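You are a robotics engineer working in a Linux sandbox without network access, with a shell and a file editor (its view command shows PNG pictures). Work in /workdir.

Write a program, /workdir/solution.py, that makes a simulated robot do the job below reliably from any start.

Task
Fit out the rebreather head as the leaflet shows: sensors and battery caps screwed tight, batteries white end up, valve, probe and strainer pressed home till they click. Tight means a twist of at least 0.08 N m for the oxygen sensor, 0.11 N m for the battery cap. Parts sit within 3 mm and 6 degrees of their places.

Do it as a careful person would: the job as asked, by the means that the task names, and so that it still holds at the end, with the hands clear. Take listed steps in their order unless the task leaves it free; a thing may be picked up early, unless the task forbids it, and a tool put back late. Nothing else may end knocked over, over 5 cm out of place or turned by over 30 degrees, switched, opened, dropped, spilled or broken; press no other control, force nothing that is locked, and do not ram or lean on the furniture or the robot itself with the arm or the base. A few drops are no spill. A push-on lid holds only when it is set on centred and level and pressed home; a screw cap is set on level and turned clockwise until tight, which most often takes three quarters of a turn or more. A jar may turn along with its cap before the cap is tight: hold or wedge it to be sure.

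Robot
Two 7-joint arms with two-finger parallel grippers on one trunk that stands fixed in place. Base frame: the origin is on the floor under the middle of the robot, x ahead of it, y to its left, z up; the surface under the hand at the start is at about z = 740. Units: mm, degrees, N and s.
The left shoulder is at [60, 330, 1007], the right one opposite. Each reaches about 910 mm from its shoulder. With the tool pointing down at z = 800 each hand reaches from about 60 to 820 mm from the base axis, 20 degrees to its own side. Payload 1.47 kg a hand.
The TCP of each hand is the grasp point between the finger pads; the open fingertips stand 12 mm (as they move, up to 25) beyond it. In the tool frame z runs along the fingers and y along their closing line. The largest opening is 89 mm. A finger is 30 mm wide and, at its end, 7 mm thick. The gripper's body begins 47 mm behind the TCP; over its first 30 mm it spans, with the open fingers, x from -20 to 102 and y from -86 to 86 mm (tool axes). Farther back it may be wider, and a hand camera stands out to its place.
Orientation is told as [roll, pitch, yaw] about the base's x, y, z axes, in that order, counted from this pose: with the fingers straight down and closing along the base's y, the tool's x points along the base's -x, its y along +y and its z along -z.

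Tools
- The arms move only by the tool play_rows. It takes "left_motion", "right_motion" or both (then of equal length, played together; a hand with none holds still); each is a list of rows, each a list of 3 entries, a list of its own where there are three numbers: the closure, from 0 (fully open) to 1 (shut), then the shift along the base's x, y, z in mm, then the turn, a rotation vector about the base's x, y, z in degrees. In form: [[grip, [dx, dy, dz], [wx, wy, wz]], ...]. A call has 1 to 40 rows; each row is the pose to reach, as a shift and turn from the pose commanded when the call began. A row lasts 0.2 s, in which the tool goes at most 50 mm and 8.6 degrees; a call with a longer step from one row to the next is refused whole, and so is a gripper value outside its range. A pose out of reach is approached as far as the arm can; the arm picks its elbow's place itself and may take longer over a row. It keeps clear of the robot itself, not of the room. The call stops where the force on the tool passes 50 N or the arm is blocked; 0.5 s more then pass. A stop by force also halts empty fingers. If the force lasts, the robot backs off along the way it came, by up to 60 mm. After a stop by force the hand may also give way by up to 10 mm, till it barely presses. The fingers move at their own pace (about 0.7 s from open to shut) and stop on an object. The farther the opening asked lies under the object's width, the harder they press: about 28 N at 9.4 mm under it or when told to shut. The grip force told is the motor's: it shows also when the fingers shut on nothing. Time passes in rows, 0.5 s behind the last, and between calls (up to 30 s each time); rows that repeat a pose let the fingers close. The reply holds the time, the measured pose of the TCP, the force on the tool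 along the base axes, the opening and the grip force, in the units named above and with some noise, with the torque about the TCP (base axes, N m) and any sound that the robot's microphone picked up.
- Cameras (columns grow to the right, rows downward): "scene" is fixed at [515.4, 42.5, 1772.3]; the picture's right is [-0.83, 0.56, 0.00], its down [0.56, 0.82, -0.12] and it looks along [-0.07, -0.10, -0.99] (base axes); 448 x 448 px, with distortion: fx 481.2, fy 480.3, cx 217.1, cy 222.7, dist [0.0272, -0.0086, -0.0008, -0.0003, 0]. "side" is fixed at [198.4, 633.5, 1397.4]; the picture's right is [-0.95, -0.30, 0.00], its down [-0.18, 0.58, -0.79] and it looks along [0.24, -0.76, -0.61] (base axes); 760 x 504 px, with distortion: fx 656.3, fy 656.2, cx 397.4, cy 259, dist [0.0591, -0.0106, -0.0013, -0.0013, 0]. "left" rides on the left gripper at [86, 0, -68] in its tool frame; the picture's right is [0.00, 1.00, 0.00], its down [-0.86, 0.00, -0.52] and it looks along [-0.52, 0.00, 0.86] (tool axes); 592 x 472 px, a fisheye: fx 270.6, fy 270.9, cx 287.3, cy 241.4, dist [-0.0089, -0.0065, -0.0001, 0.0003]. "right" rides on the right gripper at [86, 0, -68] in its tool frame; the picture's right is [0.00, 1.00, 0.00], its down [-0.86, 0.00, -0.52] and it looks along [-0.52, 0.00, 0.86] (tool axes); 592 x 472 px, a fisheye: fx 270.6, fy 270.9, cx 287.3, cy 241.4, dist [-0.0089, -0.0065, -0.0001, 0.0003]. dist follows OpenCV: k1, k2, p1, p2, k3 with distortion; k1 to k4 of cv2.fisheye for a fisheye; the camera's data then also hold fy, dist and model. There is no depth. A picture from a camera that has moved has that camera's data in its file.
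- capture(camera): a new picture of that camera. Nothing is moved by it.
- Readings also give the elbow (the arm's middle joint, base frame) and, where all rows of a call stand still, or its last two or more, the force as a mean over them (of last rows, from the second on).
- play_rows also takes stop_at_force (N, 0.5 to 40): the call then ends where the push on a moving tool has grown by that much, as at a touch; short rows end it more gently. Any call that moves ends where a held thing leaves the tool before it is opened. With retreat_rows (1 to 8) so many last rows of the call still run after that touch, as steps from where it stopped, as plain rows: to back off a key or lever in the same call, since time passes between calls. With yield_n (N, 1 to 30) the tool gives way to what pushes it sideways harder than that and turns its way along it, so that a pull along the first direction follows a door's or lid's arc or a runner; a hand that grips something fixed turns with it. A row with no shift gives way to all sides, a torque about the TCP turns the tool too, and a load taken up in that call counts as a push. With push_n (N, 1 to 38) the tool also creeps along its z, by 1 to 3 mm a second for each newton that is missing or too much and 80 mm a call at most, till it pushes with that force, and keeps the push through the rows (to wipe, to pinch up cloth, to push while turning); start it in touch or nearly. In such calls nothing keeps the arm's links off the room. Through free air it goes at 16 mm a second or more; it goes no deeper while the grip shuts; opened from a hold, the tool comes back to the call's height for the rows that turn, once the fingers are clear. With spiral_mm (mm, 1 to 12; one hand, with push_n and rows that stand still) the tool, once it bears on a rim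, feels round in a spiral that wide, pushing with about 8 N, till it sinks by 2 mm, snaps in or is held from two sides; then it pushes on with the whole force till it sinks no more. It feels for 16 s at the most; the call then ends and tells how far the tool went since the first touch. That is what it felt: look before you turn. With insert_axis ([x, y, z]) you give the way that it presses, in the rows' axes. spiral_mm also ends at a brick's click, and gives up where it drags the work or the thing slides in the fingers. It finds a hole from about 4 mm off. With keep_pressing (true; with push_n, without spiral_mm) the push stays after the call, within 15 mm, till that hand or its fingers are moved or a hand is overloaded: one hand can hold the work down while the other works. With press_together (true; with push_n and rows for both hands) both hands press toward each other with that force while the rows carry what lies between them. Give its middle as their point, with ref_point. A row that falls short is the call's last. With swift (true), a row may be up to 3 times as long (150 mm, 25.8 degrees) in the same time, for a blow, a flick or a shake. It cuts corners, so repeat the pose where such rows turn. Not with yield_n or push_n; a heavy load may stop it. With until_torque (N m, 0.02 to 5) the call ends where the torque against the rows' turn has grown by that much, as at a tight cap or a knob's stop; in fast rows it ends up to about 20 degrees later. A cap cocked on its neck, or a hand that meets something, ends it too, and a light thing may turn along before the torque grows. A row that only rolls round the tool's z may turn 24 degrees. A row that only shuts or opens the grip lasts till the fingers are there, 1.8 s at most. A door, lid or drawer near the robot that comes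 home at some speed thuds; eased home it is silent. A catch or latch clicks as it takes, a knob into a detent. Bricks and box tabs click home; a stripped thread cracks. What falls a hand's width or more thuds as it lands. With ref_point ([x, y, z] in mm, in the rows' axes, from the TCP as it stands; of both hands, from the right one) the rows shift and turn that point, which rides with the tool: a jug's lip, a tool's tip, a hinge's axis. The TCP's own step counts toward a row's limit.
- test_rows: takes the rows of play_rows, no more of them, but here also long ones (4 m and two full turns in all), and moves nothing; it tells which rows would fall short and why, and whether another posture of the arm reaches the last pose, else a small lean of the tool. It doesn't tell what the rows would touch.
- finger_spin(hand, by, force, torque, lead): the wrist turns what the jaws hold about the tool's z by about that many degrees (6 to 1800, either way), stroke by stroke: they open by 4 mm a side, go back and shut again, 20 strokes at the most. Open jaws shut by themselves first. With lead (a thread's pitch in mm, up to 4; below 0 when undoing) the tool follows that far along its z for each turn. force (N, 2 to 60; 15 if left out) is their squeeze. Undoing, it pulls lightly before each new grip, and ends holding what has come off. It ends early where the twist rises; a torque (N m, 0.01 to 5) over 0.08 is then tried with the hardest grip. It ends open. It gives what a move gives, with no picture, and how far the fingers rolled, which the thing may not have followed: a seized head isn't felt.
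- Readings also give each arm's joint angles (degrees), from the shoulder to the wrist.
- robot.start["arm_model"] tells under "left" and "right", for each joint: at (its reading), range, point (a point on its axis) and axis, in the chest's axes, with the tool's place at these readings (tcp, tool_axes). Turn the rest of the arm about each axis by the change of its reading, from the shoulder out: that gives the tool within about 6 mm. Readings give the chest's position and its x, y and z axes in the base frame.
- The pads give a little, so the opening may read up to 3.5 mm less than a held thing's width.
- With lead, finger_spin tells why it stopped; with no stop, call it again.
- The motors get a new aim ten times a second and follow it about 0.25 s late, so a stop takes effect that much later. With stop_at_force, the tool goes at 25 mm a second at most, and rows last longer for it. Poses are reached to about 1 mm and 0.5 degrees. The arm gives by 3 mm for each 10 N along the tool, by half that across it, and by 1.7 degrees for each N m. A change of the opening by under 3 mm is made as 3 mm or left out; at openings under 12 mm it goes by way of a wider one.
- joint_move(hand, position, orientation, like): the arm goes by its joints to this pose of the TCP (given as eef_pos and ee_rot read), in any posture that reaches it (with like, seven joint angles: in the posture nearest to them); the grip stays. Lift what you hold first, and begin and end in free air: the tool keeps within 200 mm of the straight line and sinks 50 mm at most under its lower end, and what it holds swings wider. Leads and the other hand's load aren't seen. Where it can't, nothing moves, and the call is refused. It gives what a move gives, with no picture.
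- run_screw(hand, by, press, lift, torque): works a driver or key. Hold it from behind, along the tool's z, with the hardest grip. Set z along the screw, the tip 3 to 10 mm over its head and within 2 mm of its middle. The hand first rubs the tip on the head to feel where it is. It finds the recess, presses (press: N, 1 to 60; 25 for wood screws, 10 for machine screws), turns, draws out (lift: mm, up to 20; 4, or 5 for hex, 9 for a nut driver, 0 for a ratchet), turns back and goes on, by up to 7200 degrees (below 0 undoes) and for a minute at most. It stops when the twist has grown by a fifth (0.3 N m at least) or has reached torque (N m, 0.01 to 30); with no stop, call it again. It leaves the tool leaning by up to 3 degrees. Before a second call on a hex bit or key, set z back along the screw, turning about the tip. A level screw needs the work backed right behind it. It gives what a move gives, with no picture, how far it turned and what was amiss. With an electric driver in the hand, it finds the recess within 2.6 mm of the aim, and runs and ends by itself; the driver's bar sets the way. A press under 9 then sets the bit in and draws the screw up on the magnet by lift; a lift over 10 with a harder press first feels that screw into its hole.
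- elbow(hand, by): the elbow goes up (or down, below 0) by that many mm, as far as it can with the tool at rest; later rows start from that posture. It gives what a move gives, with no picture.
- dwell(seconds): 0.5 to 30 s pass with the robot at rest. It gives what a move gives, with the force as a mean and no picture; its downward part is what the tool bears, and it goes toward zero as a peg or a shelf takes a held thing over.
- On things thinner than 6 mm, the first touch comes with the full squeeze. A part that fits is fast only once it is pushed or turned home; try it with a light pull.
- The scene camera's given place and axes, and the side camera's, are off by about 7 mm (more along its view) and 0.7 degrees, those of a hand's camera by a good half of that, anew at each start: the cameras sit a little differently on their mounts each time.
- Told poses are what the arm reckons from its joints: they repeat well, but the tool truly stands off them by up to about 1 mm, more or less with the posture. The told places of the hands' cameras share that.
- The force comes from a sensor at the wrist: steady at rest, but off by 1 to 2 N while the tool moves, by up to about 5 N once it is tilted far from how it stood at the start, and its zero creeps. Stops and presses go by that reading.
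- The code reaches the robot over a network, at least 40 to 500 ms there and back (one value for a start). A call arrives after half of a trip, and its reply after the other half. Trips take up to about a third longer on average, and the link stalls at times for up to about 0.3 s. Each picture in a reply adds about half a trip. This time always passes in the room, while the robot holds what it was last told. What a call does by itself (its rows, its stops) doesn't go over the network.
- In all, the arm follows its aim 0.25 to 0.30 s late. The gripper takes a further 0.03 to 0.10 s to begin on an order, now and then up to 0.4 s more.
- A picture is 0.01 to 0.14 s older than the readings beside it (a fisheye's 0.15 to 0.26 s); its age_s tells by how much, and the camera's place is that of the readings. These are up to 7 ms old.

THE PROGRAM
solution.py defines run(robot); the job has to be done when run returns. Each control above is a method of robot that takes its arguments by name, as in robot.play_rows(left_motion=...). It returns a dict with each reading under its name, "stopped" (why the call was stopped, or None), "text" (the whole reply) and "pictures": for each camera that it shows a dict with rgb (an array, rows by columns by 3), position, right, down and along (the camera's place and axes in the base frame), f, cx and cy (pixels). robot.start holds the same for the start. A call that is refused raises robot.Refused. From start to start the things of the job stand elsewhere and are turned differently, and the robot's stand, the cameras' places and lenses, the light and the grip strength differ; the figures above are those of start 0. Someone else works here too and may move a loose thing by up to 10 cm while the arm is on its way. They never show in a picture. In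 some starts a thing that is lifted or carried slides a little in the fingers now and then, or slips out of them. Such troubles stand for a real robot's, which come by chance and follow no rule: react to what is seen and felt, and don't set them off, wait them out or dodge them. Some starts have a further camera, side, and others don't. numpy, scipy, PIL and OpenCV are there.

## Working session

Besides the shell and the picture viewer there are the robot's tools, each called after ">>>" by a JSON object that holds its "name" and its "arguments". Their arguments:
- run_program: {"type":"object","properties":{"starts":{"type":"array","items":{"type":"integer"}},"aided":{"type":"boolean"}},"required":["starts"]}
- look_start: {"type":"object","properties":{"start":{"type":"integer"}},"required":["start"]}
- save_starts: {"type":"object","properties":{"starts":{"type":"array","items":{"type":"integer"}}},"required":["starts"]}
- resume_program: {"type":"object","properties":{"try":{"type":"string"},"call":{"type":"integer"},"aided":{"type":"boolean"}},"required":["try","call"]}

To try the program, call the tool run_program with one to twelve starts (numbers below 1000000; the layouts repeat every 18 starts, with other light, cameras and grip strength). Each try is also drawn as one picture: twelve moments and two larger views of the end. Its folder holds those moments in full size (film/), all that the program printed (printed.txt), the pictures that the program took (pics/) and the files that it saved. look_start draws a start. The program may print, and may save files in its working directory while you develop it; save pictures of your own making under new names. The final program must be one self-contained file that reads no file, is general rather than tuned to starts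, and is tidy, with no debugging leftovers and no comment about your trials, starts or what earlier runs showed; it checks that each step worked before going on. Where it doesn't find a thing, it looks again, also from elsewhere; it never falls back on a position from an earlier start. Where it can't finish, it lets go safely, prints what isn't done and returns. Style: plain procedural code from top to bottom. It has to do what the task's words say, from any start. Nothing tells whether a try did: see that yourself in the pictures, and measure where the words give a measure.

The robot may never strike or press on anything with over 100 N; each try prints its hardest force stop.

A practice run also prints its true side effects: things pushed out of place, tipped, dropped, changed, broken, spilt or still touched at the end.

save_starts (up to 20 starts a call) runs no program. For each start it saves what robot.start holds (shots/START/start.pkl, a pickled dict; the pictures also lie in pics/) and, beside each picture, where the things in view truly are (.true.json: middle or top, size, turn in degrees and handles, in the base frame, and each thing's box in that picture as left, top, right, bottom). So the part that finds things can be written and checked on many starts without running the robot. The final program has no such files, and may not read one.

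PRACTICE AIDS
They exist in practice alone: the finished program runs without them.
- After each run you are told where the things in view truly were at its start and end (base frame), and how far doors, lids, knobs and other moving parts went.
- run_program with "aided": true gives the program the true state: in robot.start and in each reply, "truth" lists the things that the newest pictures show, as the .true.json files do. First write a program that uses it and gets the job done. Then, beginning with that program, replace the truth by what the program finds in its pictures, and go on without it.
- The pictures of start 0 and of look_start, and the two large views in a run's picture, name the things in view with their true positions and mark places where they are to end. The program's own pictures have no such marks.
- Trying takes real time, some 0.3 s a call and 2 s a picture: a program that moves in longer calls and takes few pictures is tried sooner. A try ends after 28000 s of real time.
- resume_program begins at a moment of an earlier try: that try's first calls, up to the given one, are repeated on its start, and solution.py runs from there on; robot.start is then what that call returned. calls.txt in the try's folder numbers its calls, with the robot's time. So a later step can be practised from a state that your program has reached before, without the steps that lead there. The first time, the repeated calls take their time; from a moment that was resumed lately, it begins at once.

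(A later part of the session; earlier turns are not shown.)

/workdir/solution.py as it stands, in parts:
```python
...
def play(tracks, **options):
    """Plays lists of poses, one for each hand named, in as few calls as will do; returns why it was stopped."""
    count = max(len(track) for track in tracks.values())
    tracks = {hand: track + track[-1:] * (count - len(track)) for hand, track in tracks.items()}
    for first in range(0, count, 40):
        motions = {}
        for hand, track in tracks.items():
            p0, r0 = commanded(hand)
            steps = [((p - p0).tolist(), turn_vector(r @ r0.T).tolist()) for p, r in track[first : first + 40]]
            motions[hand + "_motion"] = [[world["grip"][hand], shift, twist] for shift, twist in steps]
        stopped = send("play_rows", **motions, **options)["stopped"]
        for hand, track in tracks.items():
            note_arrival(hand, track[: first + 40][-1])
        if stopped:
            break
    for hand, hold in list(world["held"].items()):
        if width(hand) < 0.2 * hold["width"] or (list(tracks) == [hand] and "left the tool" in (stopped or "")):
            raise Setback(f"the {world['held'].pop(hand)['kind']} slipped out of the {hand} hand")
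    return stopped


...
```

View /workdir/v/a.png

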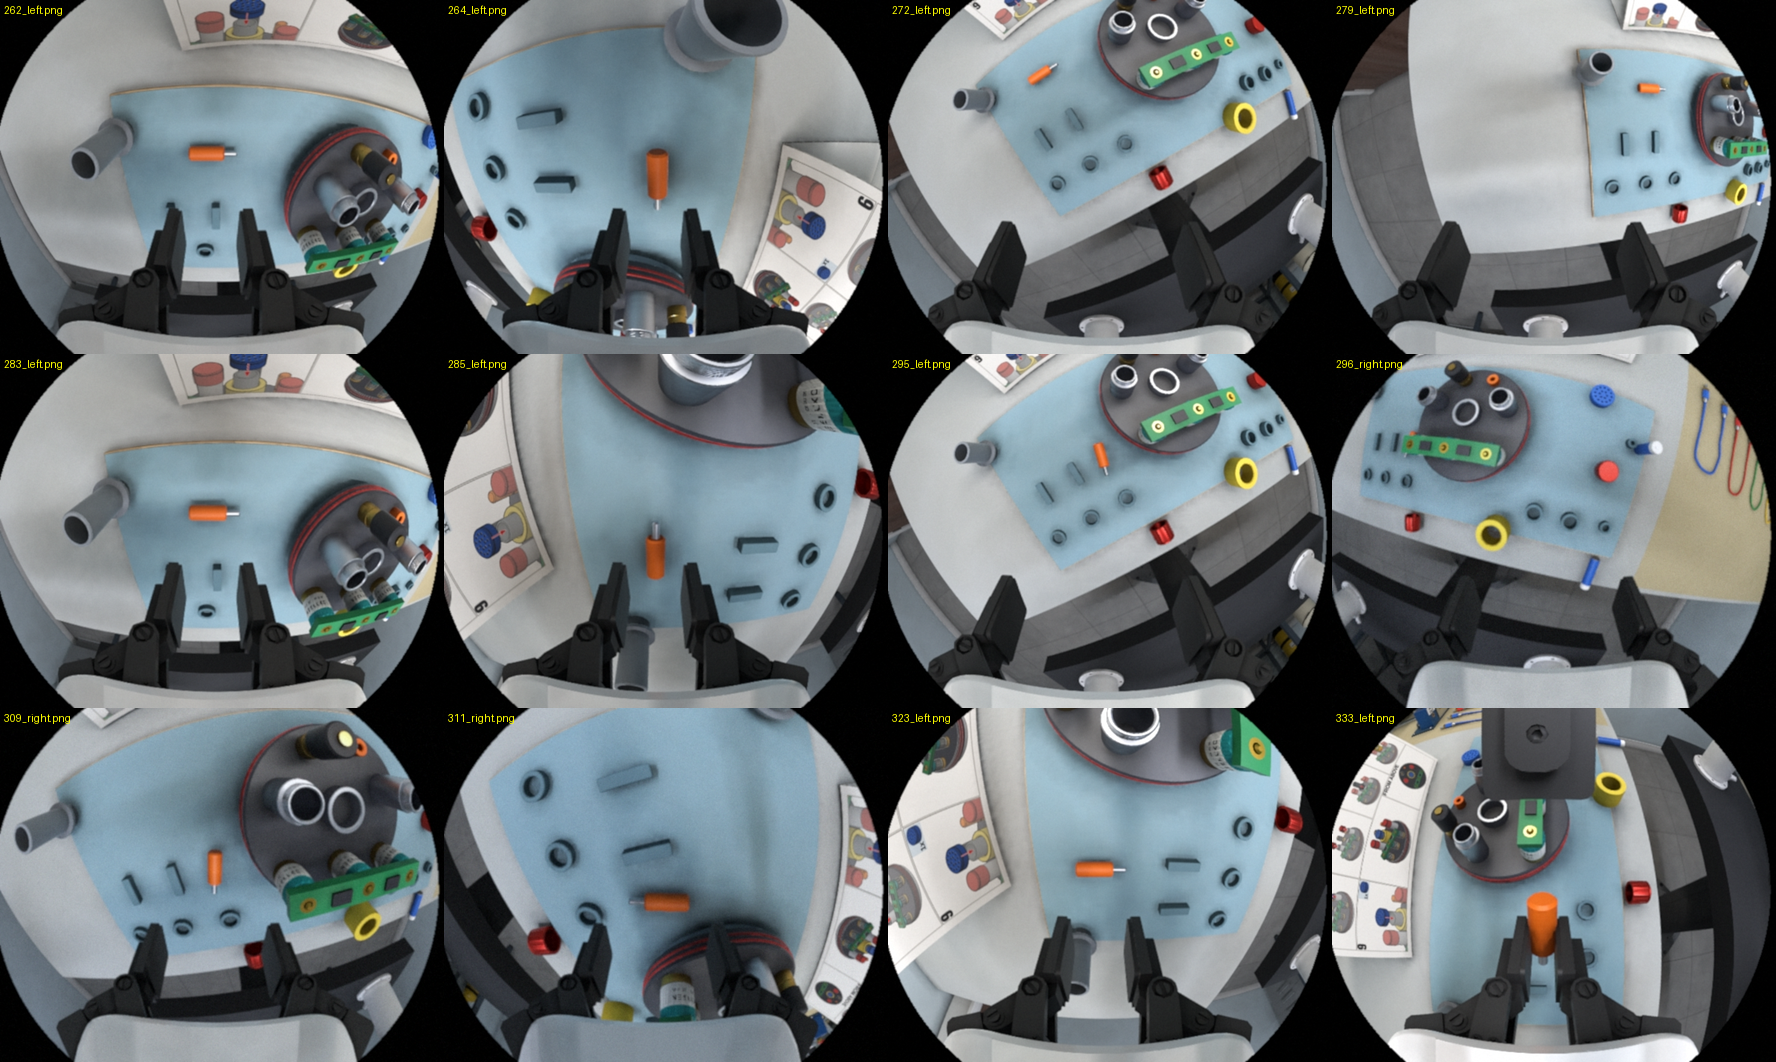

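>>> {"name": "run_program", "arguments": {"starts": [499987,499988,499990,499991,499992,499993,499994,499995,499998,499999,500002,500003]}}

```text
start 499987: the program ran to its end; ended at 1207 s after 401 calls; force stops 0; side effects: none; picture: runs/027_start499987/film.png
truly, at the start (base frame, mm): sensor contact bar middle [540.0, 215.0, 769.0], turned -90.0 degrees; battery middle [660.0, -139.0, 783.0], turned -142.0 degrees; battery middle [465.0, -304.0, 749.0], turned -1.0 degrees; centre tube middle [672.0, 376.0, 758.0], turned -178.0 degrees; water trap sleeve middle [620.0, 175.0, 769.0], turned 90.0 degrees; oxygen sensor middle [418.0, 261.0, 765.0], turned -94.0 degrees; oxygen sensor middle [424.0, 173.0, 766.0], turned 2.0 degrees; oxygen sensor middle [417.0, 52.0, 765.0], turned -78.0 degrees; battery cap middle [421.0, -124.0, 765.0], turned -145.0 degrees; battery cap middle [569.0, -209.0, 765.0], turned -73.0 degrees; solenoid valve middle [597.0, -114.0, 763.0], turned 18.0 degrees; temperature probe middle [675.0, -227.0, 758.0], turned -62.0 degrees; strainer cap middle [407.0, -268.0, 754.0], turned 126.0 degrees; rebreather head middle [580.0, 20.0, 797.0], turned -90.0 degrees; rebreather job board middle [555.0, 20.0, 754.0], turned -90.0 degrees; blue hose middle [702.0, -405.0, 744.0]
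truly, at the end (base frame, mm): sensor contact bar middle [538.0, 20.0, 839.0], turned -90.0 degrees; battery middle [608.0, 74.0, 823.0], turned -128.0 degrees; battery middle [608.0, -34.0, 823.0], turned 72.0 degrees; centre tube middle [592.0, 20.0, 831.0], turned 15.0 degrees; water trap sleeve middle [592.0, 21.0, 829.0], turned 13.0 degrees; oxygen sensor middle [538.0, 76.0, 819.0], turned 120.0 degrees; oxygen sensor middle [538.0, 20.0, 819.0], turned -100.0 degrees; oxygen sensor middle [538.0, -36.0, 819.0], turned 116.0 degrees; battery cap middle [608.0, 74.0, 847.0], turned -151.0 degrees; battery cap middle [608.0, -34.0, 847.0], turned -52.0 degrees; solenoid valve middle [646.0, 42.0, 820.0], turned -131.0 degrees; temperature probe middle [646.0, -4.0, 817.0], turned -109.0 degrees; strainer cap middle [592.0, 20.0, 867.0], turned 154.0 degrees; red hose middle [702.0, -523.0, 744.0]; blue hose middle [702.0, -405.0, 744.0]
The head is fitted out.

start 499988: the program ran to its end; ended at 1273 s after 439 calls; force stops 0; side effects: none; picture: runs/027_start499988/film.png
truly, at the start (base frame, mm): sensor contact bar middle [590.0, 65.0, 769.0], turned -90.0 degrees; battery middle [432.0, -263.0, 749.0], turned -85.0 degrees; battery middle [562.0, -289.0, 783.0], turned 21.0 degrees; centre tube middle [819.0, 112.0, 758.0], turned -92.0 degrees; water trap sleeve middle [674.0, 108.0, 769.0], turned 75.0 degrees; oxygen sensor middle [506.0, 146.0, 765.0], turned 119.0 degrees; oxygen sensor middle [485.0, 53.0, 766.0], turned -23.0 degrees; oxygen sensor middle [487.0, -55.0, 766.0], turned -73.0 degrees; battery cap middle [577.0, -344.0, 765.0], turned -77.0 degrees; battery cap middle [678.0, -289.0, 765.0],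 turned -147.0 degrees; solenoid valve middle [559.0, -393.0, 764.0], turned -82.0 degrees; temperature probe middle [513.0, -215.0, 758.0], turned 60.0 degrees; strainer cap middle [459.0, -350.0, 757.0], turned -32.0 degrees; rebreather head middle [630.0, -130.0, 797.0], turned -90.0 degrees; rebreather job board middle [605.0, -130.0, 754.0], turned -90.0 degrees
truly, at the end (base frame, mm): sensor contact bar middle [589.0, -129.0, 839.0], turned -90.0 degrees; battery middle [659.0, -184.0, 823.0], turned 21.0 degrees; battery middle [658.0, -76.0, 823.0], turned 31.0 degrees; centre tube middle [820.0, 114.0, 759.0], turned -92.0 degrees; water trap sleeve middle [674.0, 108.0, 769.0], turned 75.0 degrees; oxygen sensor middle [588.0, -186.0, 819.0], turned 112.0 degrees; oxygen sensor middle [588.0, -130.0, 819.0], turned 110.0 degrees; oxygen sensor middle [588.0, -74.0, 819.0], turned 132.0 degrees; battery cap middle [658.0, -184.0, 847.0], turned -68.0 degrees; battery cap middle [658.0, -76.0, 847.0], turned -128.0 degrees; solenoid valve middle [696.0, -108.0, 819.0], turned -112.0 degrees; temperature probe middle [696.0, -154.0, 817.0], turned 121.0 degrees; strainer cap middle [458.0, -350.0, 757.0], turned -32.0 degrees
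tube (the left hand missed the tube)
tube (the left hand missed the tube)
tube (the tube is out of reach)
tube (the tube is out of reach)
tube (the tube is out of reach)
tube (the tube is out of reach)
tube (the tube is out of reach)
tube (the tube is out of reach)
Not done: tube, sleeve, strainer

start 499990: the program ran to its end; ended at 1180 s after 408 calls; force stops 0; side effects: none; picture: runs/027_start499990/film.png
truly, at the start (base frame, mm): sensor contact bar middle [590.0, 215.0, 769.0], turned -90.0 degrees; battery middle [475.0, -180.0, 783.0], turned -141.0 degrees; battery middle [671.0, -209.0, 783.0], turned -124.0 degrees; centre tube middle [699.0, 149.0, 791.0], turned -91.0 degrees; water trap sleeve middle [484.0, 70.0, 769.0], turned -75.0 degrees; oxygen sensor middle [476.0, -21.0, 766.0], turned 36.0 degrees; oxygen sensor middle [552.0, 248.0, 766.0], turned -25.0 degrees; oxygen sensor middle [473.0, 261.0, 765.0], turned 29.0 degrees; battery cap middle [477.0, 153.0, 765.0], turned -77.0 degrees; battery cap middle [620.0, -194.0, 765.0], turned -63.0 degrees; solenoid valve middle [622.0, -103.0, 764.0], turned 126.0 degrees; temperature probe middle [409.0, -150.0, 748.0], turned -172.0 degrees; strainer cap middle [548.0, -247.0, 759.0], turned 73.0 degrees; rebreather head middle [630.0, 20.0, 797.0], turned -90.0 degrees; rebreather job board middle [605.0, 20.0, 754.0], turned -90.0 degrees
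truly, at the end (base frame, mm): sensor contact bar middle [588.0, 20.0, 839.0], turned -90.0 degrees; battery middle [658.0, 74.0, 823.0], turned -106.0 degrees; battery middle [658.0, -34.0, 823.0], turned -120.0 degrees; centre tube middle [642.0, 20.0, 831.0], turned -107.0 degrees; water trap sleeve middle [642.0, 20.0, 829.0], turned -129.0 degrees; oxygen sensor middle [588.0, 76.0, 819.0], turned -124.0 degrees; oxygen sensor middle [588.0, -36.0, 819.0], turned 87.0 degrees; oxygen sensor middle [588.0, 20.0, 819.0], turned -96.0 degrees; battery cap middle [658.0, 74.0, 847.0], turned -77.0 degrees; battery cap middle [658.0, -34.0, 847.0], turned -49.0 degrees; solenoid valve middle [696.0, 42.0, 819.0], turned 117.0 degrees; temperature probe middle [696.0, -4.0, 817.0], turned 156.0 degrees; strainer cap middle [642.0, 20.0, 867.0], turned 112.0 degrees
The head is fitted out.

start 499991: the program ran to its end; ended at 1242 s after 420 calls; force stops 0; side effects: none; picture: runs/027_start499991/film.png
truly, at the start (base frame, mm): sensor contact bar middle [590.0, 115.0, 769.0], turned -90.0 degrees; battery middle [479.0, -109.0, 783.0], turned 142.0 degrees; battery middle [432.0, -201.0, 749.0], turned 87.0 degrees; centre tube middle [675.0, 160.0, 791.0], turned 90.0 degrees; water trap sleeve middle [701.0, 62.0, 769.0], turned 136.0 degrees; oxygen sensor middle [891.0, 175.0, 755.0], turned 178.0 degrees; oxygen sensor middle [475.0, 115.0, 766.0], turned 0.0 degrees; oxygen sensor middle [506.0, -60.0, 766.0], turned 169.0 degrees; battery cap middle [497.0, -1.0, 765.0], turned -96.0 degrees; battery cap middle [656.0, -204.0, 765.0], turned -86.0 degrees; solenoid valve middle [598.0, -232.0, 764.0], turned 81.0 degrees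; temperature probe middle [717.0, -258.0, 758.0], turned -44.0 degrees; strainer cap middle [750.0, -363.0, 754.0], turned -127.0 degrees; rebreather head middle [630.0, -80.0, 797.0], turned -90.0 degrees; rebreather job board middle [605.0, -80.0, 754.0], turned -90.0 degrees
truly, at the end (base frame, mm): sensor contact bar middle [588.0, -80.0, 839.0], turned -90.0 degrees; battery middle [658.0, -25.0, 823.0], turned 141.0 degrees; battery middle [658.0, -134.0, 823.0], turned -125.0 degrees; centre tube middle [641.0, -80.0, 831.0], turned 100.0 degrees; water trap sleeve middle [642.0, -80.0, 829.0], turned 82.0 degrees; oxygen sensor middle [588.0, -136.0, 819.0], turned -46.0 degrees; oxygen sensor middle [588.0, -80.0, 819.0], turned 141.0 degrees; oxygen sensor middle [588.0, -24.0, 819.0], turned -113.0 degrees; battery cap middle [658.0, -26.0, 847.0], turned -105.0 degrees; battery cap middle [658.0, -134.0, 847.0], turned -7.0 degrees; solenoid valve middle [696.0, -57.0, 819.0], turned -120.0 degrees; temperature probe middle [696.0, -103.0, 816.0], turned -108.0 degrees; strainer cap middle [641.0, -80.0, 867.0], turned -118.0 degrees
tube (the tube is not where it was)
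The head is fitted out.

start 499992: the program ran to its end; ended at 1357 s after 425 calls; force stops 0; side effects: none; picture: runs/027_start499992/film.png
truly, at the start (base frame, mm): sensor contact bar middle [590.0, 65.0, 769.0], turned -90.0 degrees; battery middle [548.0, -443.0, 749.0], turned 0.0 degrees; battery middle [568.0, -314.0, 783.0], turned 54.0 degrees; centre tube middle [726.0, 237.0, 758.0], turned 160.0 degrees; water trap sleeve middle [710.0, 27.0, 769.0], turned 173.0 degrees; oxygen sensor middle [480.0, 151.0, 765.0], turned 23.0 degrees; oxygen sensor middle [474.0, 43.0, 766.0], turned -40.0 degrees; oxygen sensor middle [635.0, -3.0, 766.0], turned -104.0 degrees; battery cap middle [735.0, -399.0, 765.0], turned -112.0 degrees; battery cap middle [468.0, -300.0, 765.0], turned 55.0 degrees; solenoid valve middle [618.0, -370.0, 764.0], turned -134.0 degrees; temperature probe middle [496.0, -92.0, 758.0], turned 25.0 degrees; strainer cap middle [700.0, -276.0, 759.0], turned -55.0 degrees; rebreather head middle [630.0, -130.0, 797.0], turned -90.0 degrees; rebreather job board middle [605.0, -130.0, 754.0], turned -90.0 degrees
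truly, at the end (base frame, mm): sensor contact bar middle [588.0, -130.0, 839.0], turned -90.0 degrees; battery middle [657.0, -184.0, 823.0], turned -142.0 degrees; battery middle [658.0, -76.0, 823.0], turned 75.0 degrees; centre tube middle [642.0, -130.0, 831.0], turned 95.0 degrees; water trap sleeve middle [642.0, -131.0, 829.0], turned -129.0 degrees; oxygen sensor middle [588.0, -74.0, 819.0], turned 131.0 degrees; oxygen sensor middle [588.0, -186.0, 819.0], turned 94.0 degrees; oxygen sensor middle [588.0, -130.0, 819.0], turned 133.0 degrees; battery cap middle [658.0, -76.0, 847.0], turned -82.0 degrees; battery cap middle [658.0, -184.0, 847.0], turned 58.0 degrees; solenoid valve middle [696.0, -108.0, 819.0], turned -70.0 degrees; temperature probe middle [696.0, -154.0, 817.0], turned 101.0 degrees; strainer cap middle [642.0, -130.0, 867.0], turned -38.0 degrees
valve (the right hand missed the valve)
The head is fitted out.

start 499993: the program ran to its end; ended at 1268 s after 437 calls; force stops 0; side effects: none; picture: runs/027_start499993/film.png
truly, at the start (base frame, mm): sensor contact bar middle [640.0, 165.0, 769.0], turned -90.0 degrees; battery middle [528.0, -236.0, 783.0], turned 69.0 degrees; battery middle [721.0, -252.0, 783.0], turned -17.0 degrees; centre tube middle [706.0, 195.0, 791.0], turned 134.0 degrees; water trap sleeve middle [720.0, 125.0, 769.0], turned 90.0 degrees; oxygen sensor middle [780.0, 224.0, 766.0], turned 0.0 degrees; oxygen sensor middle [521.0, 225.0, 765.0], turned -52.0 degrees; oxygen sensor middle [486.0, -75.0, 755.0], turned -150.0 degrees; battery cap middle [716.0, -151.0, 765.0], turned -84.0 degrees; battery cap middle [672.0, -264.0, 765.0], turned 147.0 degrees; solenoid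 valve middle [626.0, -167.0, 763.0], turned 69.0 degrees; temperature probe middle [768.0, -285.0, 759.0], turned 79.0 degrees; strainer cap middle [599.0, -239.0, 759.0], turned 70.0 degrees; rebreather head middle [680.0, -30.0, 797.0], turned -90.0 degrees; rebreather job board middle [655.0, -30.0, 754.0], turned -90.0 degrees
truly, at the end (base frame, mm): sensor contact bar middle [638.0, -29.0, 839.0], turned -90.0 degrees; battery middle [707.0, 24.0, 823.0], turned 92.0 degrees; battery middle [708.0, -84.0, 823.0], turned -8.0 degrees; centre tube middle [691.0, -30.0, 831.0], turned 108.0 degrees; water trap sleeve middle [692.0, -30.0, 829.0], turned 17.0 degrees; oxygen sensor middle [637.0, -86.0, 819.0], turned 122.0 degrees; oxygen sensor middle [638.0, 26.0, 819.0], turned -127.0 degrees; oxygen sensor middle [638.0, -30.0, 819.0], turned 63.0 degrees; battery cap middle [708.0, 24.0, 847.0], turned -121.0 degrees; battery cap middle [707.0, -84.0, 847.0], turned 165.0 degrees; solenoid valve middle [746.0, -8.0, 820.0], turned -140.0 degrees; temperature probe middle [745.0, -54.0, 816.0], turned -101.0 degrees; strainer cap middle [691.0, -30.0, 867.0], turned -142.0 degrees
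right sensor (the left hand missed the sensor)
The head is fitted out.

start 499994: the program ran to its end; ended at 1191 s after 397 calls; force stops 0; side effects: none; picture: runs/027_start499994/film.png
truly, at the start (base frame, mm): sensor contact bar middle [540.0, 165.0, 769.0], turned -90.0 degrees; battery middle [382.0, -41.0, 749.0], turned -90.0 degrees; battery middle [456.0, -73.0, 783.0], turned -146.0 degrees; centre tube middle [445.0, 12.0, 791.0], turned -152.0 degrees; water trap sleeve middle [620.0, 125.0, 769.0], turned 90.0 degrees; oxygen sensor middle [679.0, 209.0, 765.0], turned 110.0 degrees; oxygen sensor middle [470.0, 153.0, 778.0], turned -90.0 degrees; oxygen sensor middle [620.0, 183.0, 766.0], turned -156.0 degrees; battery cap middle [503.0, -219.0, 765.0], turned -137.0 degrees; battery cap middle [438.0, -172.0, 765.0], turned -83.0 degrees; solenoid valve middle [642.0, -300.0, 763.0], turned -167.0 degrees; temperature probe middle [457.0, -127.0, 758.0], turned -112.0 degrees; strainer cap middle [657.0, -221.0, 759.0], turned 93.0 degrees; rebreather head middle [580.0, -30.0, 797.0], turned -90.0 degrees; rebreather job board middle [555.0, -30.0, 754.0], turned -90.0 degrees; rebreather head leaflet middle [839.0, -86.0, 873.0], turned -83.0 degrees
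truly, at the end (base frame, mm): sensor contact bar middle [539.0, -29.0, 839.0], turned -90.0 degrees; battery middle [608.0, -84.0, 823.0], turned 9.0 degrees; battery middle [608.0, 24.0, 823.0], turned -148.0 degrees; centre tube middle [592.0, -30.0, 831.0], turned -163.0 degrees; water trap sleeve middle [592.0, -30.0, 829.0], turned 22.0 degrees; oxygen sensor middle [538.0, -30.0, 819.0], turned 133.0 degrees; oxygen sensor middle [538.0, 26.0, 819.0], turned -96.0 degrees; oxygen sensor middle [538.0, -86.0, 819.0], turned 142.0 degrees; battery cap middle [608.0, 24.0, 847.0], turned -119.0 degrees; battery cap middle [608.0, -84.0, 847.0], turned -93.0 degrees; solenoid valve middle [646.0, -8.0, 819.0], turned -131.0 degrees; temperature probe middle [646.0, -54.0, 817.0], turned 121.0 degrees; strainer cap middle [592.0, -30.0, 867.0], turned 114.0 degrees; blue hose middle [702.0, -455.0, 744.0]; red hose middle [702.0, -573.0, 744.0]
The head is fitted out.

start 499995: the program ran to its end; ended at 1281 s after 449 calls; force stops 0; side effects: none; picture: runs/027_start499995/film.png
truly, at the start (base frame, mm): sensor contact bar middle [590.0, 115.0, 769.0], turned -90.0 degrees; battery middle [704.0, -394.0, 749.0], turned 0.0 degrees; battery middle [606.0, -203.0, 783.0], turned -123.0 degrees; centre tube middle [707.0, 181.0, 791.0], turned 125.0 degrees; water trap sleeve middle [653.0, 103.0, 769.0], turned -176.0 degrees; oxygen sensor middle [492.0, 230.0, 755.0], turned 144.0 degrees; oxygen sensor middle [447.0, -19.0, 755.0], turned 168.0 degrees; oxygen sensor middle [450.0, 141.0, 760.0], turned 165.0 degrees; battery cap middle [441.0, -278.0, 756.0], turned -85.0 degrees; battery cap middle [546.0, -383.0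, 756.0], turned -180.0 degrees; solenoid valve middle [428.0, -178.0, 753.0], turned -58.0 degrees; temperature probe middle [734.0, -307.0, 758.0], turned -29.0 degrees; strainer cap middle [459.0, 25.0, 757.0], turned 69.0 degrees; rebreather head middle [630.0, -80.0, 797.0], turned -90.0 degrees; rebreather job board middle [605.0, -80.0, 754.0], turned -90.0 degrees
truly, at the end (base frame, mm): sensor contact bar middle [588.0, -79.0, 839.0], turned -90.0 degrees; battery middle [658.0, -134.0, 823.0], turned 61.0 degrees; battery middle [658.0, -25.0, 823.0], turned -112.0 degrees; centre tube middle [642.0, -80.0, 831.0], turned 102.0 degrees; water trap sleeve middle [642.0, -80.0, 829.0], turned -124.0 degrees; oxygen sensor middle [588.0, -24.0, 819.0], turned -112.0 degrees; oxygen sensor middle [588.0, -136.0, 819.0], turned 73.0 degrees; oxygen sensor middle [588.0, -80.0, 819.0], turned -139.0 degrees; battery cap middle [658.0, -134.0, 847.0], turned -26.0 degrees; battery cap middle [658.0, -26.0, 847.0], turned -164.0 degrees; solenoid valve middle [696.0, -58.0, 820.0], turned -176.0 degrees; temperature probe middle [696.0, -104.0, 816.0], turned -98.0 degrees; strainer cap middle [642.0, -80.0, 867.0], turned -5.0 degrees
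The head is fitted out.

start 499998: the program ran to its end; ended at 1196 s after 396 calls; force stops 0; side effects: none; picture: runs/027_start499998/film.png
truly, at the start (base frame, mm): sensor contact bar middle [590.0, 165.0, 769.0], turned -90.0 degrees; battery middle [430.0, 123.0, 749.0], turned -92.0 degrees; battery middle [429.0, -249.0, 749.0], turned -90.0 degrees; centre tube middle [725.0, 245.0, 791.0], turned -74.0 degrees; water trap sleeve middle [716.0, 162.0, 769.0], turned -102.0 degrees; oxygen sensor middle [435.0, 10.0, 754.0], turned -179.0 degrees; oxygen sensor middle [553.0, 196.0, 765.0], turned -35.0 degrees; oxygen sensor middle [637.0, 186.0, 766.0], turned 49.0 degrees; battery cap middle [682.0, -162.0, 765.0], turned -1.0 degrees; battery cap middle [624.0, -245.0, 765.0], turned -109.0 degrees; solenoid valve middle [566.0, -420.0, 753.0], turned -89.0 degrees; temperature probe middle [666.0, -307.0, 758.0], turned 34.0 degrees; strainer cap middle [697.0, -221.0, 759.0], turned 171.0 degrees; rebreather head middle [630.0, -30.0, 797.0], turned -90.0 degrees; rebreather job board middle [605.0, -30.0, 754.0], turned -90.0 degrees
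truly, at the end (base frame, mm): sensor contact bar middle [589.0, -31.0, 839.0], turned -90.0 degrees; battery middle [658.0, 24.0, 823.0], turned 131.0 degrees; battery middle [658.0, -84.0, 823.0], turned -58.0 degrees; centre tube middle [642.0, -30.0, 831.0], turned -98.0 degrees; water trap sleeve middle [642.0, -30.0, 829.0], turned -161.0 degrees; oxygen sensor middle [588.0, -30.0, 819.0], turned -48.0 degrees; oxygen sensor middle [588.0, -86.0, 819.0], turned 169.0 degrees; oxygen sensor middle [588.0, 26.0, 819.0], turned 137.0 degrees; battery cap middle [658.0, 24.0, 847.0], turned 63.0 degrees; battery cap middle [658.0, -84.0, 847.0], turned -93.0 degrees; solenoid valve middle [696.0, -8.0, 820.0], turned 9.0 degrees; temperature probe middle [696.0, -54.0, 816.0], turned -109.0 degrees; strainer cap middle [642.0, -30.0, 867.0], turned -168.0 degrees
The head is fitted out.

start 499999: the program ran to its end; ended at 1155 s after 398 calls; force stops 0; side effects: none; picture: runs/027_start499999/film.png
truly, at the start (base frame, mm): sensor contact bar middle [490.0, 215.0, 769.0], turned -90.0 degrees; battery middle [387.0, -148.0, 783.0], turned -18.0 degrees; battery middle [502.0, -200.0, 783.0], turned -80.0 degrees; centre tube middle [641.0, 269.0, 791.0], turned 179.0 degrees; water trap sleeve middle [566.0, 275.0, 769.0], turned 116.0 degrees; oxygen sensor middle [634.0, 177.0, 766.0], turned -30.0 degrees; oxygen sensor middle [554.0, 168.0, 766.0], turned 66.0 degrees; oxygen sensor middle [313.0, 46.0, 754.0], turned 49.0 degrees; battery cap middle [630.0, -119.0, 765.0], turned -158.0 degrees; battery cap middle [370.0, -14.0, 765.0], turned -82.0 degrees; solenoid valve middle [439.0, -181.0, 764.0], turned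 116.0 degrees; temperature probe middle [620.0, -185.0, 759.0], turned -14.0 degrees; strainer cap middle [653.0, -232.0, 757.0], turned 35.0 degrees; rebreather head middle [530.0, 20.0, 797.0], turned -90.0 degrees; rebreather job board middle [505.0, 20.0, 754.0], turned -90.0 degrees; rebreather head leaflet middle [807.0, 8.0, 873.0], turned -88.0 degrees
truly, at the end (base frame, mm): sensor contact bar middle [488.0, 20.0, 839.0], turned -90.0 degrees; battery middle [558.0, -34.0, 823.0], turned -1.0 degrees; battery middle [559.0, 74.0, 823.0], turned -53.0 degrees; centre tube middle [542.0, 20.0, 831.0], turned 155.0 degrees; water trap sleeve middle [542.0, 19.0, 829.0], turned 29.0 degrees; oxygen sensor middle [488.0, 77.0, 819.0], turned 116.0 degrees; oxygen sensor middle [488.0, 21.0, 819.0], turned -142.0 degrees; oxygen sensor middle [488.0, -35.0, 819.0], turned 143.0 degrees; battery cap middle [558.0, 74.0, 847.0], turned -135.0 degrees; battery cap middle [558.0, -34.0, 847.0], turned -75.0 degrees; solenoid valve middle [596.0, 42.0, 819.0], turned 119.0 degrees; temperature probe middle [596.0, -4.0, 817.0], turned -134.0 degrees; strainer cap middle [542.0, 20.0, 867.0], turned 70.0 degrees; red hose middle [652.0, -523.0, 744.0]; blue hose middle [652.0, -405.0, 744.0]
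The head is fitted out.

start 500002: the program ran to its end; ended at 1356 s after 404 calls; force stops 0; side effects: none; picture: runs/027_start500002/film.png
truly, at the start (base frame, mm): sensor contact bar middle [540.0, 115.0, 769.0], turned -90.0 degrees; battery middle [428.0, -302.0, 783.0], turned -10.0 degrees; battery middle [463.0, -169.0, 783.0], turned -83.0 degrees; centre tube middle [665.0, 273.0, 758.0], turned 167.0 degrees; water trap sleeve middle [481.0, 217.0, 765.0], turned 64.0 degrees; oxygen sensor middle [679.0, 74.0, 766.0], turned -9.0 degrees; oxygen sensor middle [441.0, -35.0, 766.0], turned 10.0 degrees; oxygen sensor middle [401.0, 31.0, 759.0], turned 159.0 degrees; battery cap middle [686.0, -336.0, 765.0], turned -143.0 degrees; battery cap middle [452.0, -118.0, 765.0], turned -100.0 degrees; solenoid valve middle [494.0, -348.0, 764.0], turned 71.0 degrees; temperature probe middle [430.0, -236.0, 759.0], turned -28.0 degrees; strainer cap middle [566.0, -308.0, 759.0], turned 55.0 degrees; rebreather head middle [580.0, -80.0, 797.0], turned -90.0 degrees; rebreather job board middle [555.0, -80.0, 754.0], turned -90.0 degrees; blue hose middle [703.0, -505.0, 744.0]
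truly, at the end (base frame, mm): sensor contact bar middle [539.0, -80.0, 839.0], turned -90.0 degrees; battery middle [608.0, -135.0, 823.0], turned 5.0 degrees; battery middle [609.0, -27.0, 823.0], turned -72.0 degrees; centre tube middle [592.0, -80.0, 831.0], turned 74.0 degrees; water trap sleeve middle [593.0, -80.0, 829.0], turned -33.0 degrees; oxygen sensor middle [538.0, -24.0, 819.0], turned 131.0 degrees; oxygen sensor middle [538.0, -80.0, 819.0], turned -140.0 degrees; oxygen sensor middle [538.0, -136.0, 819.0], turned -117.0 degrees; battery cap middle [608.0, -26.0, 847.0], turned -114.0 degrees; battery cap middle [608.0, -134.0, 847.0], turned -113.0 degrees; solenoid valve middle [646.0, -59.0, 819.0], turned -175.0 degrees; temperature probe middle [646.0, -105.0, 817.0], turned 99.0 degrees; strainer cap middle [592.0, -80.0, 867.0], turned 73.0 degrees; blue hose middle [703.0, -505.0, 744.0]; red hose middle [702.0, -623.0, 744.0]
The head is fitted out.

start 500003: the program ran to its end; ended at 1322 s after 428 calls; force stops 0; side effects: none; picture: runs/027_start500003/film.png
truly, at the start (base frame, mm): sensor contact bar middle [640.0, 115.0, 769.0], turned -90.0 degrees; battery middle [637.0, -322.0, 783.0], turned 164.0 degrees; battery middle [771.0, -205.0, 783.0], turned 56.0 degrees; centre tube middle [757.0, 187.0, 791.0], turned -107.0 degrees; water trap sleeve middle [681.0, -214.0, 769.0], turned 153.0 degrees; oxygen sensor middle [499.0, 64.0, 759.0], turned 156.0 degrees; oxygen sensor middle [750.0, 93.0, 766.0], turned -20.0 degrees; oxygen sensor middle [517.0, 118.0, 765.0], turned 73.0 degrees; battery cap middle [727.0, -303.0, 765.0], turned -48.0 degrees; battery cap middle [485.0, -148.0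, 757.0], turned 93.0 degrees; solenoid valve middle [522.0, -342.0, 763.0], turned 23.0 degrees; temperature probe middle [599.0, -298.0, 758.0], turned 15.0 degrees; strainer cap middle [547.0, -97.0, 759.0], turned -113.0 degrees; rebreather head middle [680.0, -80.0, 797.0], turned -90.0 degrees; rebreather job board middle [655.0, -80.0, 754.0], turned -90.0 degrees
truly, at the end (base frame, mm): sensor contact bar middle [639.0, -80.0, 839.0], turned -90.0 degrees; battery middle [708.0, -134.0, 823.0], turned -179.0 degrees; battery middle [708.0, -26.0, 823.0], turned 72.0 degrees; centre tube middle [692.0, -80.0, 831.0], turned -77.0 degrees; water trap sleeve middle [691.0, -80.0, 829.0], turned -72.0 degrees; oxygen sensor middle [638.0, -80.0, 819.0], turned 120.0 degrees; oxygen sensor middle [638.0, -136.0, 819.0], turned 128.0 degrees; oxygen sensor middle [638.0, -24.0, 819.0], turned 133.0 degrees; battery cap middle [708.0, -26.0, 847.0], turned -66.0 degrees; battery cap middle [708.0, -134.0, 847.0], turned 176.0 degrees; solenoid valve middle [746.0, -58.0, 819.0], turned -131.0 degrees; temperature probe middle [746.0, -104.0, 816.0], turned 98.0 degrees; strainer cap middle [692.0, -80.0, 867.0], turned 131.0 degrees
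The head is fitted out.
```

```bash
cd /workdir; ls runs/027_start499988/pics/*.png | sed 's/.*\///;s/.png//' | tail -62 | tr '\n' ' '; echo; sed -n 350,400p runs/027_start499988/calls.txt | sed 's/play_rows/p/;s/ s / /' | tr '\n' ';'; echo; grep -n "^def " solution.py | sed 's/(.*//;s/def //' | tr '\n' ' '
```

```text
309_right 317_right 319_right 325_right 327_right 329_right 335_right 337_right 343_right 349_right 351_right 353_right 359_right 361_right 368_right 374_right 377_left 379_left 389_left 390_right 392_left 393_right 395_left 396_right 399_left 401_left 415_left 416_right 418_left 419_right 421_left 422_right 426_left 427_right 429_left 430_right 432_left 433_right 437_left 438_right 440_left 441_right 443_left 444_right 449_left 450_right 452_left 453_right 455_left 456_right 460_left 461_right 463_left 464_right 466_left 467_right 471_left 472_right 474_left 475_right 477_left 478_right 
350 1083.5 capture;351 1083.8 capture;352 1086.1 p;353 1086.3 capture;354 1086.5 capture;355 1089.1 p;356 1089.3 capture;357 1089.5 capture;358 1100.0 p;359 1103.3 p;360 1103.5 capture;361 1107.7 p;362 1107.8 capture;363 1112.0 p;364 1114.7 p;365 1116.3 p;366 1117.7 p;367 1118.9 p;368 1123.5 p;369 1125.4 p;370 1128.9 p;371 1129.8 p;372 1130.8 p;373 1133.8 joint_move;374 1135.7 p;375 1135.8 capture;376 1136.1 capture;377 1138.6 p;378 1138.8 capture;379 1139.0 capture;380 1141.6 p;381 1141.8 capture;382 1142.0 capture;383 1153.1 p;384 1155.6 p;385 1159.1 p;386 1159.2 capture;387 1159.5 capture;388 1161.9 p;389 1162.0 capture;390 1162.3 capture;391 1164.8 p;392 1165.0 capture;393 1165.3 capture;394 1176.2 p;395 1178.7 p;396 1182.2 p;397 1182.4 capture;398 1182.6 capture;399 1185.0 p;400 1185.2 capture;
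29:unit 34:length 38:dot 42:across 47:angle 51:turn 56:turn_vector 60:swing 65:frame 72:heading 77:spread 83:marks 88:grid 92:placed 97:standing 102:other 235:height 239:middle 243:end_for_end 247:in_base 252:in_frame 256:at_place 263:fitted_parts 267:held_parts 271:stack_skin 290:skin 303:cylinder_shell 309:box_shell 314:shell 323:solids 340:distance_to 351:pierce 363:ground 372:rims 387:stack_outline 409:bar_outline 422:outline 429:fingertip 434:hand_boxes 457:hand_shell 461:clearance 470:leaflet_shell 479:obstacles 495:listen 501:clicked 506:send 517:tool 524:commanded 529:note_arrival 537:width 541:joints 545:arm_strain 561:joint_senses 567:radial 572:eased 581:path 599:play 620:move 627:shift_by 631:stay 635:load 640:press 659:set_opening 666:flight_level 671:hover 683:route 693:arrived 698:reset_posture 714:travel 726:outward_pose 732:rest_pose 739:posed 749:make_view 755:look 761:project 772:sample 780:in_picture 787:boxes_in_view 792:behind_hand 803:visible 812:set_gain 820:balanced 830:colour_map 846:colour_at 850:colour_match 858:edge_errors 883:brightening 888:trust 893:outline_errors 908:ring_points 914:open_sockets 918:ring_errors 929:finger_outline 941:finger_errors 945:solve 949:agreement 957:search 976:head_clues 991:board_edges 999:find_disc 1008:find_sockets 1018:find_board 1025:find_leaflet 1037:camera_shift 1051:calibrate 1082:fit_head 1099:track_head 1112:colour_scores 1126:fit 1145:gap_under 1150:on_ground 1158:refine 1171:merit 1175:likelihood 1181:behind_leaflet 1188:best_views 1208:work_space 1217:unexplained 1229:seeds 1248:rough_poses 1276:best_fit 1285:plausible 1289:missing 1295:select 1305:find_parts 1321:find_loose_parts 1331:axial_hold 1341:top_holds 1349:side_holds 1363:end_holds 1373:carrying_holds 1385:tool_pose 1392:backed_off 1396:taking_pose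 1403:deepest_taking 1413:giving_holds 1421:arm_cost 1438:cheapest 1470:best_grasp 1474:best_placing 1480:ways_to 1492:plan 1502:meeting 1522:free_spots 1539:settings_down 1553:parking 1571:eye_pose 1577:look_from 1586:about_head 1590:locate_head 1603:calibrate_hand 1618:get_bearings 1637:survey 1660:seen_in_place 1678:openness 1697:wrong_way_round 1701:bodies_beside 1705:clear_views 1710:look_around 1723:inspect 1740:follow_side_hold 1754:follow_top_hold 1772:make_way 1778:close_on 1795:release 1799:pick 1817:hand_over 1837:put_down 1848:free_hands 1853:carry_off 1862:secure 1869:rearrange 1877:fetch 1894:foot_level 1898:pose_over 1907:line_up 1916:feel_for_hole 1928:set_in 1955:let_go 1960:upright_holds 1965:screw_tight 1997:press_home 2025:fill 2043:first_try 2048:further_try 2055:clear_away 2061:succeeds 2072:begin 2084:run 
```

```bash
cd /workdir && cat resume.py | head -50; cat rs.py | head -40; cat devwrap.py | head -90
```

```text
def _resume():
    """restores the world of the last look before the moment of resuming"""
    import json
    cfg = json.load(open("/workdir/resume.json"))[str(_START)]
    V = []
    with open(f"/workdir/runs/{cfg['try']}/views.pkl", "rb") as f:
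        while True:
            try: v = pickle.load(f); v.pop("png"); V.append(v)
            except EOFError: break
    return V[cfg["view"]], cfg
def dev_run(robot):
    v, cfg = _resume()
    world.update(v["world"]); world.update(robot=robot, reading=robot.start)
    if "arm_model" not in robot.start: robot.start["arm_model"] = pickle.load(open("/workdir/shots/0/start.pkl", "rb"))["arm_model"]
    for k, x in cfg.get("extra", {}).items(): world.setdefault(k, x)
    send("dwell", seconds=0.5)
    globals()["robot"] = robot
    exec(open("/workdir/" + cfg["code"]).read(), globals())
"""rs.py TRY VIEW CODEFILE: sets up a resume and prints the call number"""
import json,sys,re,os
t,view,code=sys.argv[1],int(sys.argv[2]),sys.argv[3]
cfg=json.load(open('resume.json')) if os.path.exists('resume.json') else {}
cfg[t.split('start')[1]]={'try':t,'view':view,'code':code}
json.dump(cfg,open('resume.json','w'))
caps=[l.split() for l in open(f'runs/{t}/calls.txt') if 'capture' in l]
print(caps[view])
# ---- development wrapper ----
import os, pickle, time, traceback
np.set_printoptions(suppress=True, precision=1, linewidth=200)
_LOG = open("log.txt", "w"); _VIEWS = []; _STACK = []
_START = int(os.path.basename(os.getcwd()).split("start")[-1]) if "start" in os.path.basename(os.getcwd()) else -1
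_NAMES={'oxygen sensor':'sensor','battery':'battery','battery cap':'cap','centre tube':'tube','solenoid valve':'valve','temperature probe':'probe','strainer cap':'strainer','water trap sleeve':'sleeve','sensor contact bar':'bar','rebreather head':'head'}
_TRUTH = [[]]
def log(*a): print("%6.1f" % world["reading"]["time"], " " * len(_STACK), *a, file=_LOG, flush=True)
def _things(T): return (T["things"] if isinstance(T, dict) else T) or []
def _err(part):
    c = middle(part); ts = [t for t in _TRUTH[0] if _NAMES.get(t["name"]) == part["kind"]]
    if not ts: return "-"
    t = min(ts, key=lambda t: length(c - t["centre"]))
    return "err %s tilt %.1f/%s" % (c - t["centre"], angle(part["axes"][:, 2], UP), t["tilt"])
def _desc(p): return "%s c%s a%s e%.2f c%.2f %s" % (p["kind"], middle(p), np.round(p["axes"][:, 2], 2).tolist(), p.get("edges", -1), p.get("colour", -1), _err(p))
def _hold(h): return "hold p%s pitch %.1f roll %.1f e%.2f" % (h["position"], np.degrees(np.arctan2(h["axes"][0, 2], -h["axes"][2, 2])), np.degrees(np.arcsin(h["axes"][1, 2])), h.get("edges", -1))
_send = send
def send(control, **k):
    r = _send(control, **k)
    hands = [h for h in HANDS if h + "_motion" in k or k.get("hand") == h]
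    opts = {a: b for a, b in k.items() if not a.endswith("motion") and a not in ("hand", "insert_axis")}
    extra = [l[:110] for l in r["text"].split("\n") if l and not l.startswith(("stopped", "left_", "right_", "time", "chest", "left joints", "right joints", "truth"))]
    for h in hands:
        log(".", control[:6], h[0], len(k.get(h + "_motion", [])), opts or "", r[h + "_eef_pos"], r[h + "_ee_rot"], "F", r[h + "_contact_force"], "w", r[h + "_gripper_width"],
            ("J", [round(j) for j in r[h + "_joint angles"]], np.round(arm_strain(h, *tool(h)))) if k.get("swift") or control != "play_rows" else "",
            ("foot %.1f %s" % (foot_level(h), _off(h))) if h in world["held"] and not k.get("swift") else "", (r["stopped"] or "")[:90], extra or "")
    return r
def look(hand):
    reply = world["robot"].capture(camera=hand); listen(reply)
    view = make_view(hand, reply["pictures"][hand])
    if reply.get("truth"): _TRUTH[0] = _things(reply["truth"])
    keep = {k: v for k, v in view.items() if k not in ("image", "maps", "rgb")}
    keep.update(png=cv2.imencode(".png", view["rgb"])[1], truth=_TRUTH[0], stack=list(_STACK), time=world["reading"]["time"], tools={h: tool(h) for h in HANDS}, widths={h: width(h) for h in HANDS},
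        world=pickle.loads(pickle.dumps({k: v for k, v in world.items() if k not in ("robot", "reading")})))
    _VIEWS.append(0); log("look", hand[0], "#%d" % (len(_VIEWS) - 1))
    with open("views.pkl", "ab") as f: pickle.dump(keep, f)
    return view
def _wrap(name, after=None, quiet=False):
    f = globals()[name]
    def g(*a, **k):
        if not quiet: log(">", name, [x for x in a if isinstance(x, str)])
        _STACK.append(name); t = time.process_time()
        try: r = f(*a, **k)
        except Setback as e:
            _STACK.pop(); log("!", name, e); raise
        _STACK.pop()
        if after: log("<", name, "cpu %.1f" % (time.process_time() - t), after(r, *a))
        return r
    globals()[name] = g
def _head():
    t = [t for t in _TRUTH[0] if t["name"] == "rebreather head"]
    return "head %s true %s" % (world["head"], (t[0]["centre"], t[0]["yaw"]) if t else "")
for _n in ("get_bearings", "survey", "pick", "hand_over", "put_down", "rearrange", "set_in", "screw_tight", "press_home", "fill", "reset_posture", "close_on", "carry_off"): _wrap(_n)
_wrap("find_sockets", lambda r, *a: (r, _head()), True)
_wrap("calibrate", lambda r, h, v: (round(r, 2), np.round(world["calibration"][h], 2).tolist(), _head()), True)
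_wrap("find_board", lambda r, *a: world["board"], True)
_wrap("find_leaflet", lambda r, *a: world["leaflet"], True)
_wrap("find_loose_parts", lambda r, *a: "".join("\n            " + _desc(p) for p in world["loose"]), True)
_wrap("fit_head", lambda r, *a: (round(r, 2), _head()), True)
_wrap("inspect", lambda r, h, p, pose: _desc(p), True)
_wrap("follow_side_hold", lambda r, h, v: (_hold(world["held"][h]), _err(in_base(world["held"][h], *tool(h)))), True)
_wrap("follow_top_hold", lambda r, v: (_hold(world["held"][v["hand"]]), _err(in_base(world["held"][v["hand"]], *v["tool"]))), True)
_wrap("feel_for_hole", lambda r, h, p: _hold(world["held"][h]), True)
def _off(h):
    p = in_base(world["held"][h], *tool(h))["position"]
    d = min((p - at_place(q, 0)["position"] for q in PLACES if PLACES[q][0] == world["held"][h]["kind"]), key=lambda d: length(d[:2]))
    return str((d * [1, 1, 0] @ tool(h)[1])[:2]) if length(d[:2]) < 12 else ""
_plan = plan
def plan(parts, ways):
    r = _plan(parts, ways)
    if "put_down" not in _STACK: log("< plan", round(r[0], 1), (r[2], middle(r[1]), r[4] and _hold(r[4])) if len(r) > 1 else "")
    return r
_wrap("seen_in_place", lambda r, *a: (a[0], r), True)
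_close = close_on
def close_on(hand, hold, pose):
    log("grasp", _hold(hold), "lean %.0f" % angle(pose[1][:, 2], -UP)); return _close(hand, hold, pose)
_run = run
def run(robot):
    if robot.start.get("truth"): _TRUTH[0] = _things(robot.start["truth"])
    try: (globals().get("dev_run") or _run)(robot)
    except Exception:
        traceback.print_exc(file=_LOG); _LOG.flush(); print(traceback.format_exc()[-400:])
    log("END", world["fitted"], "rss", __import__("resource").getrusage(0).ru_maxrss // 1024)
```

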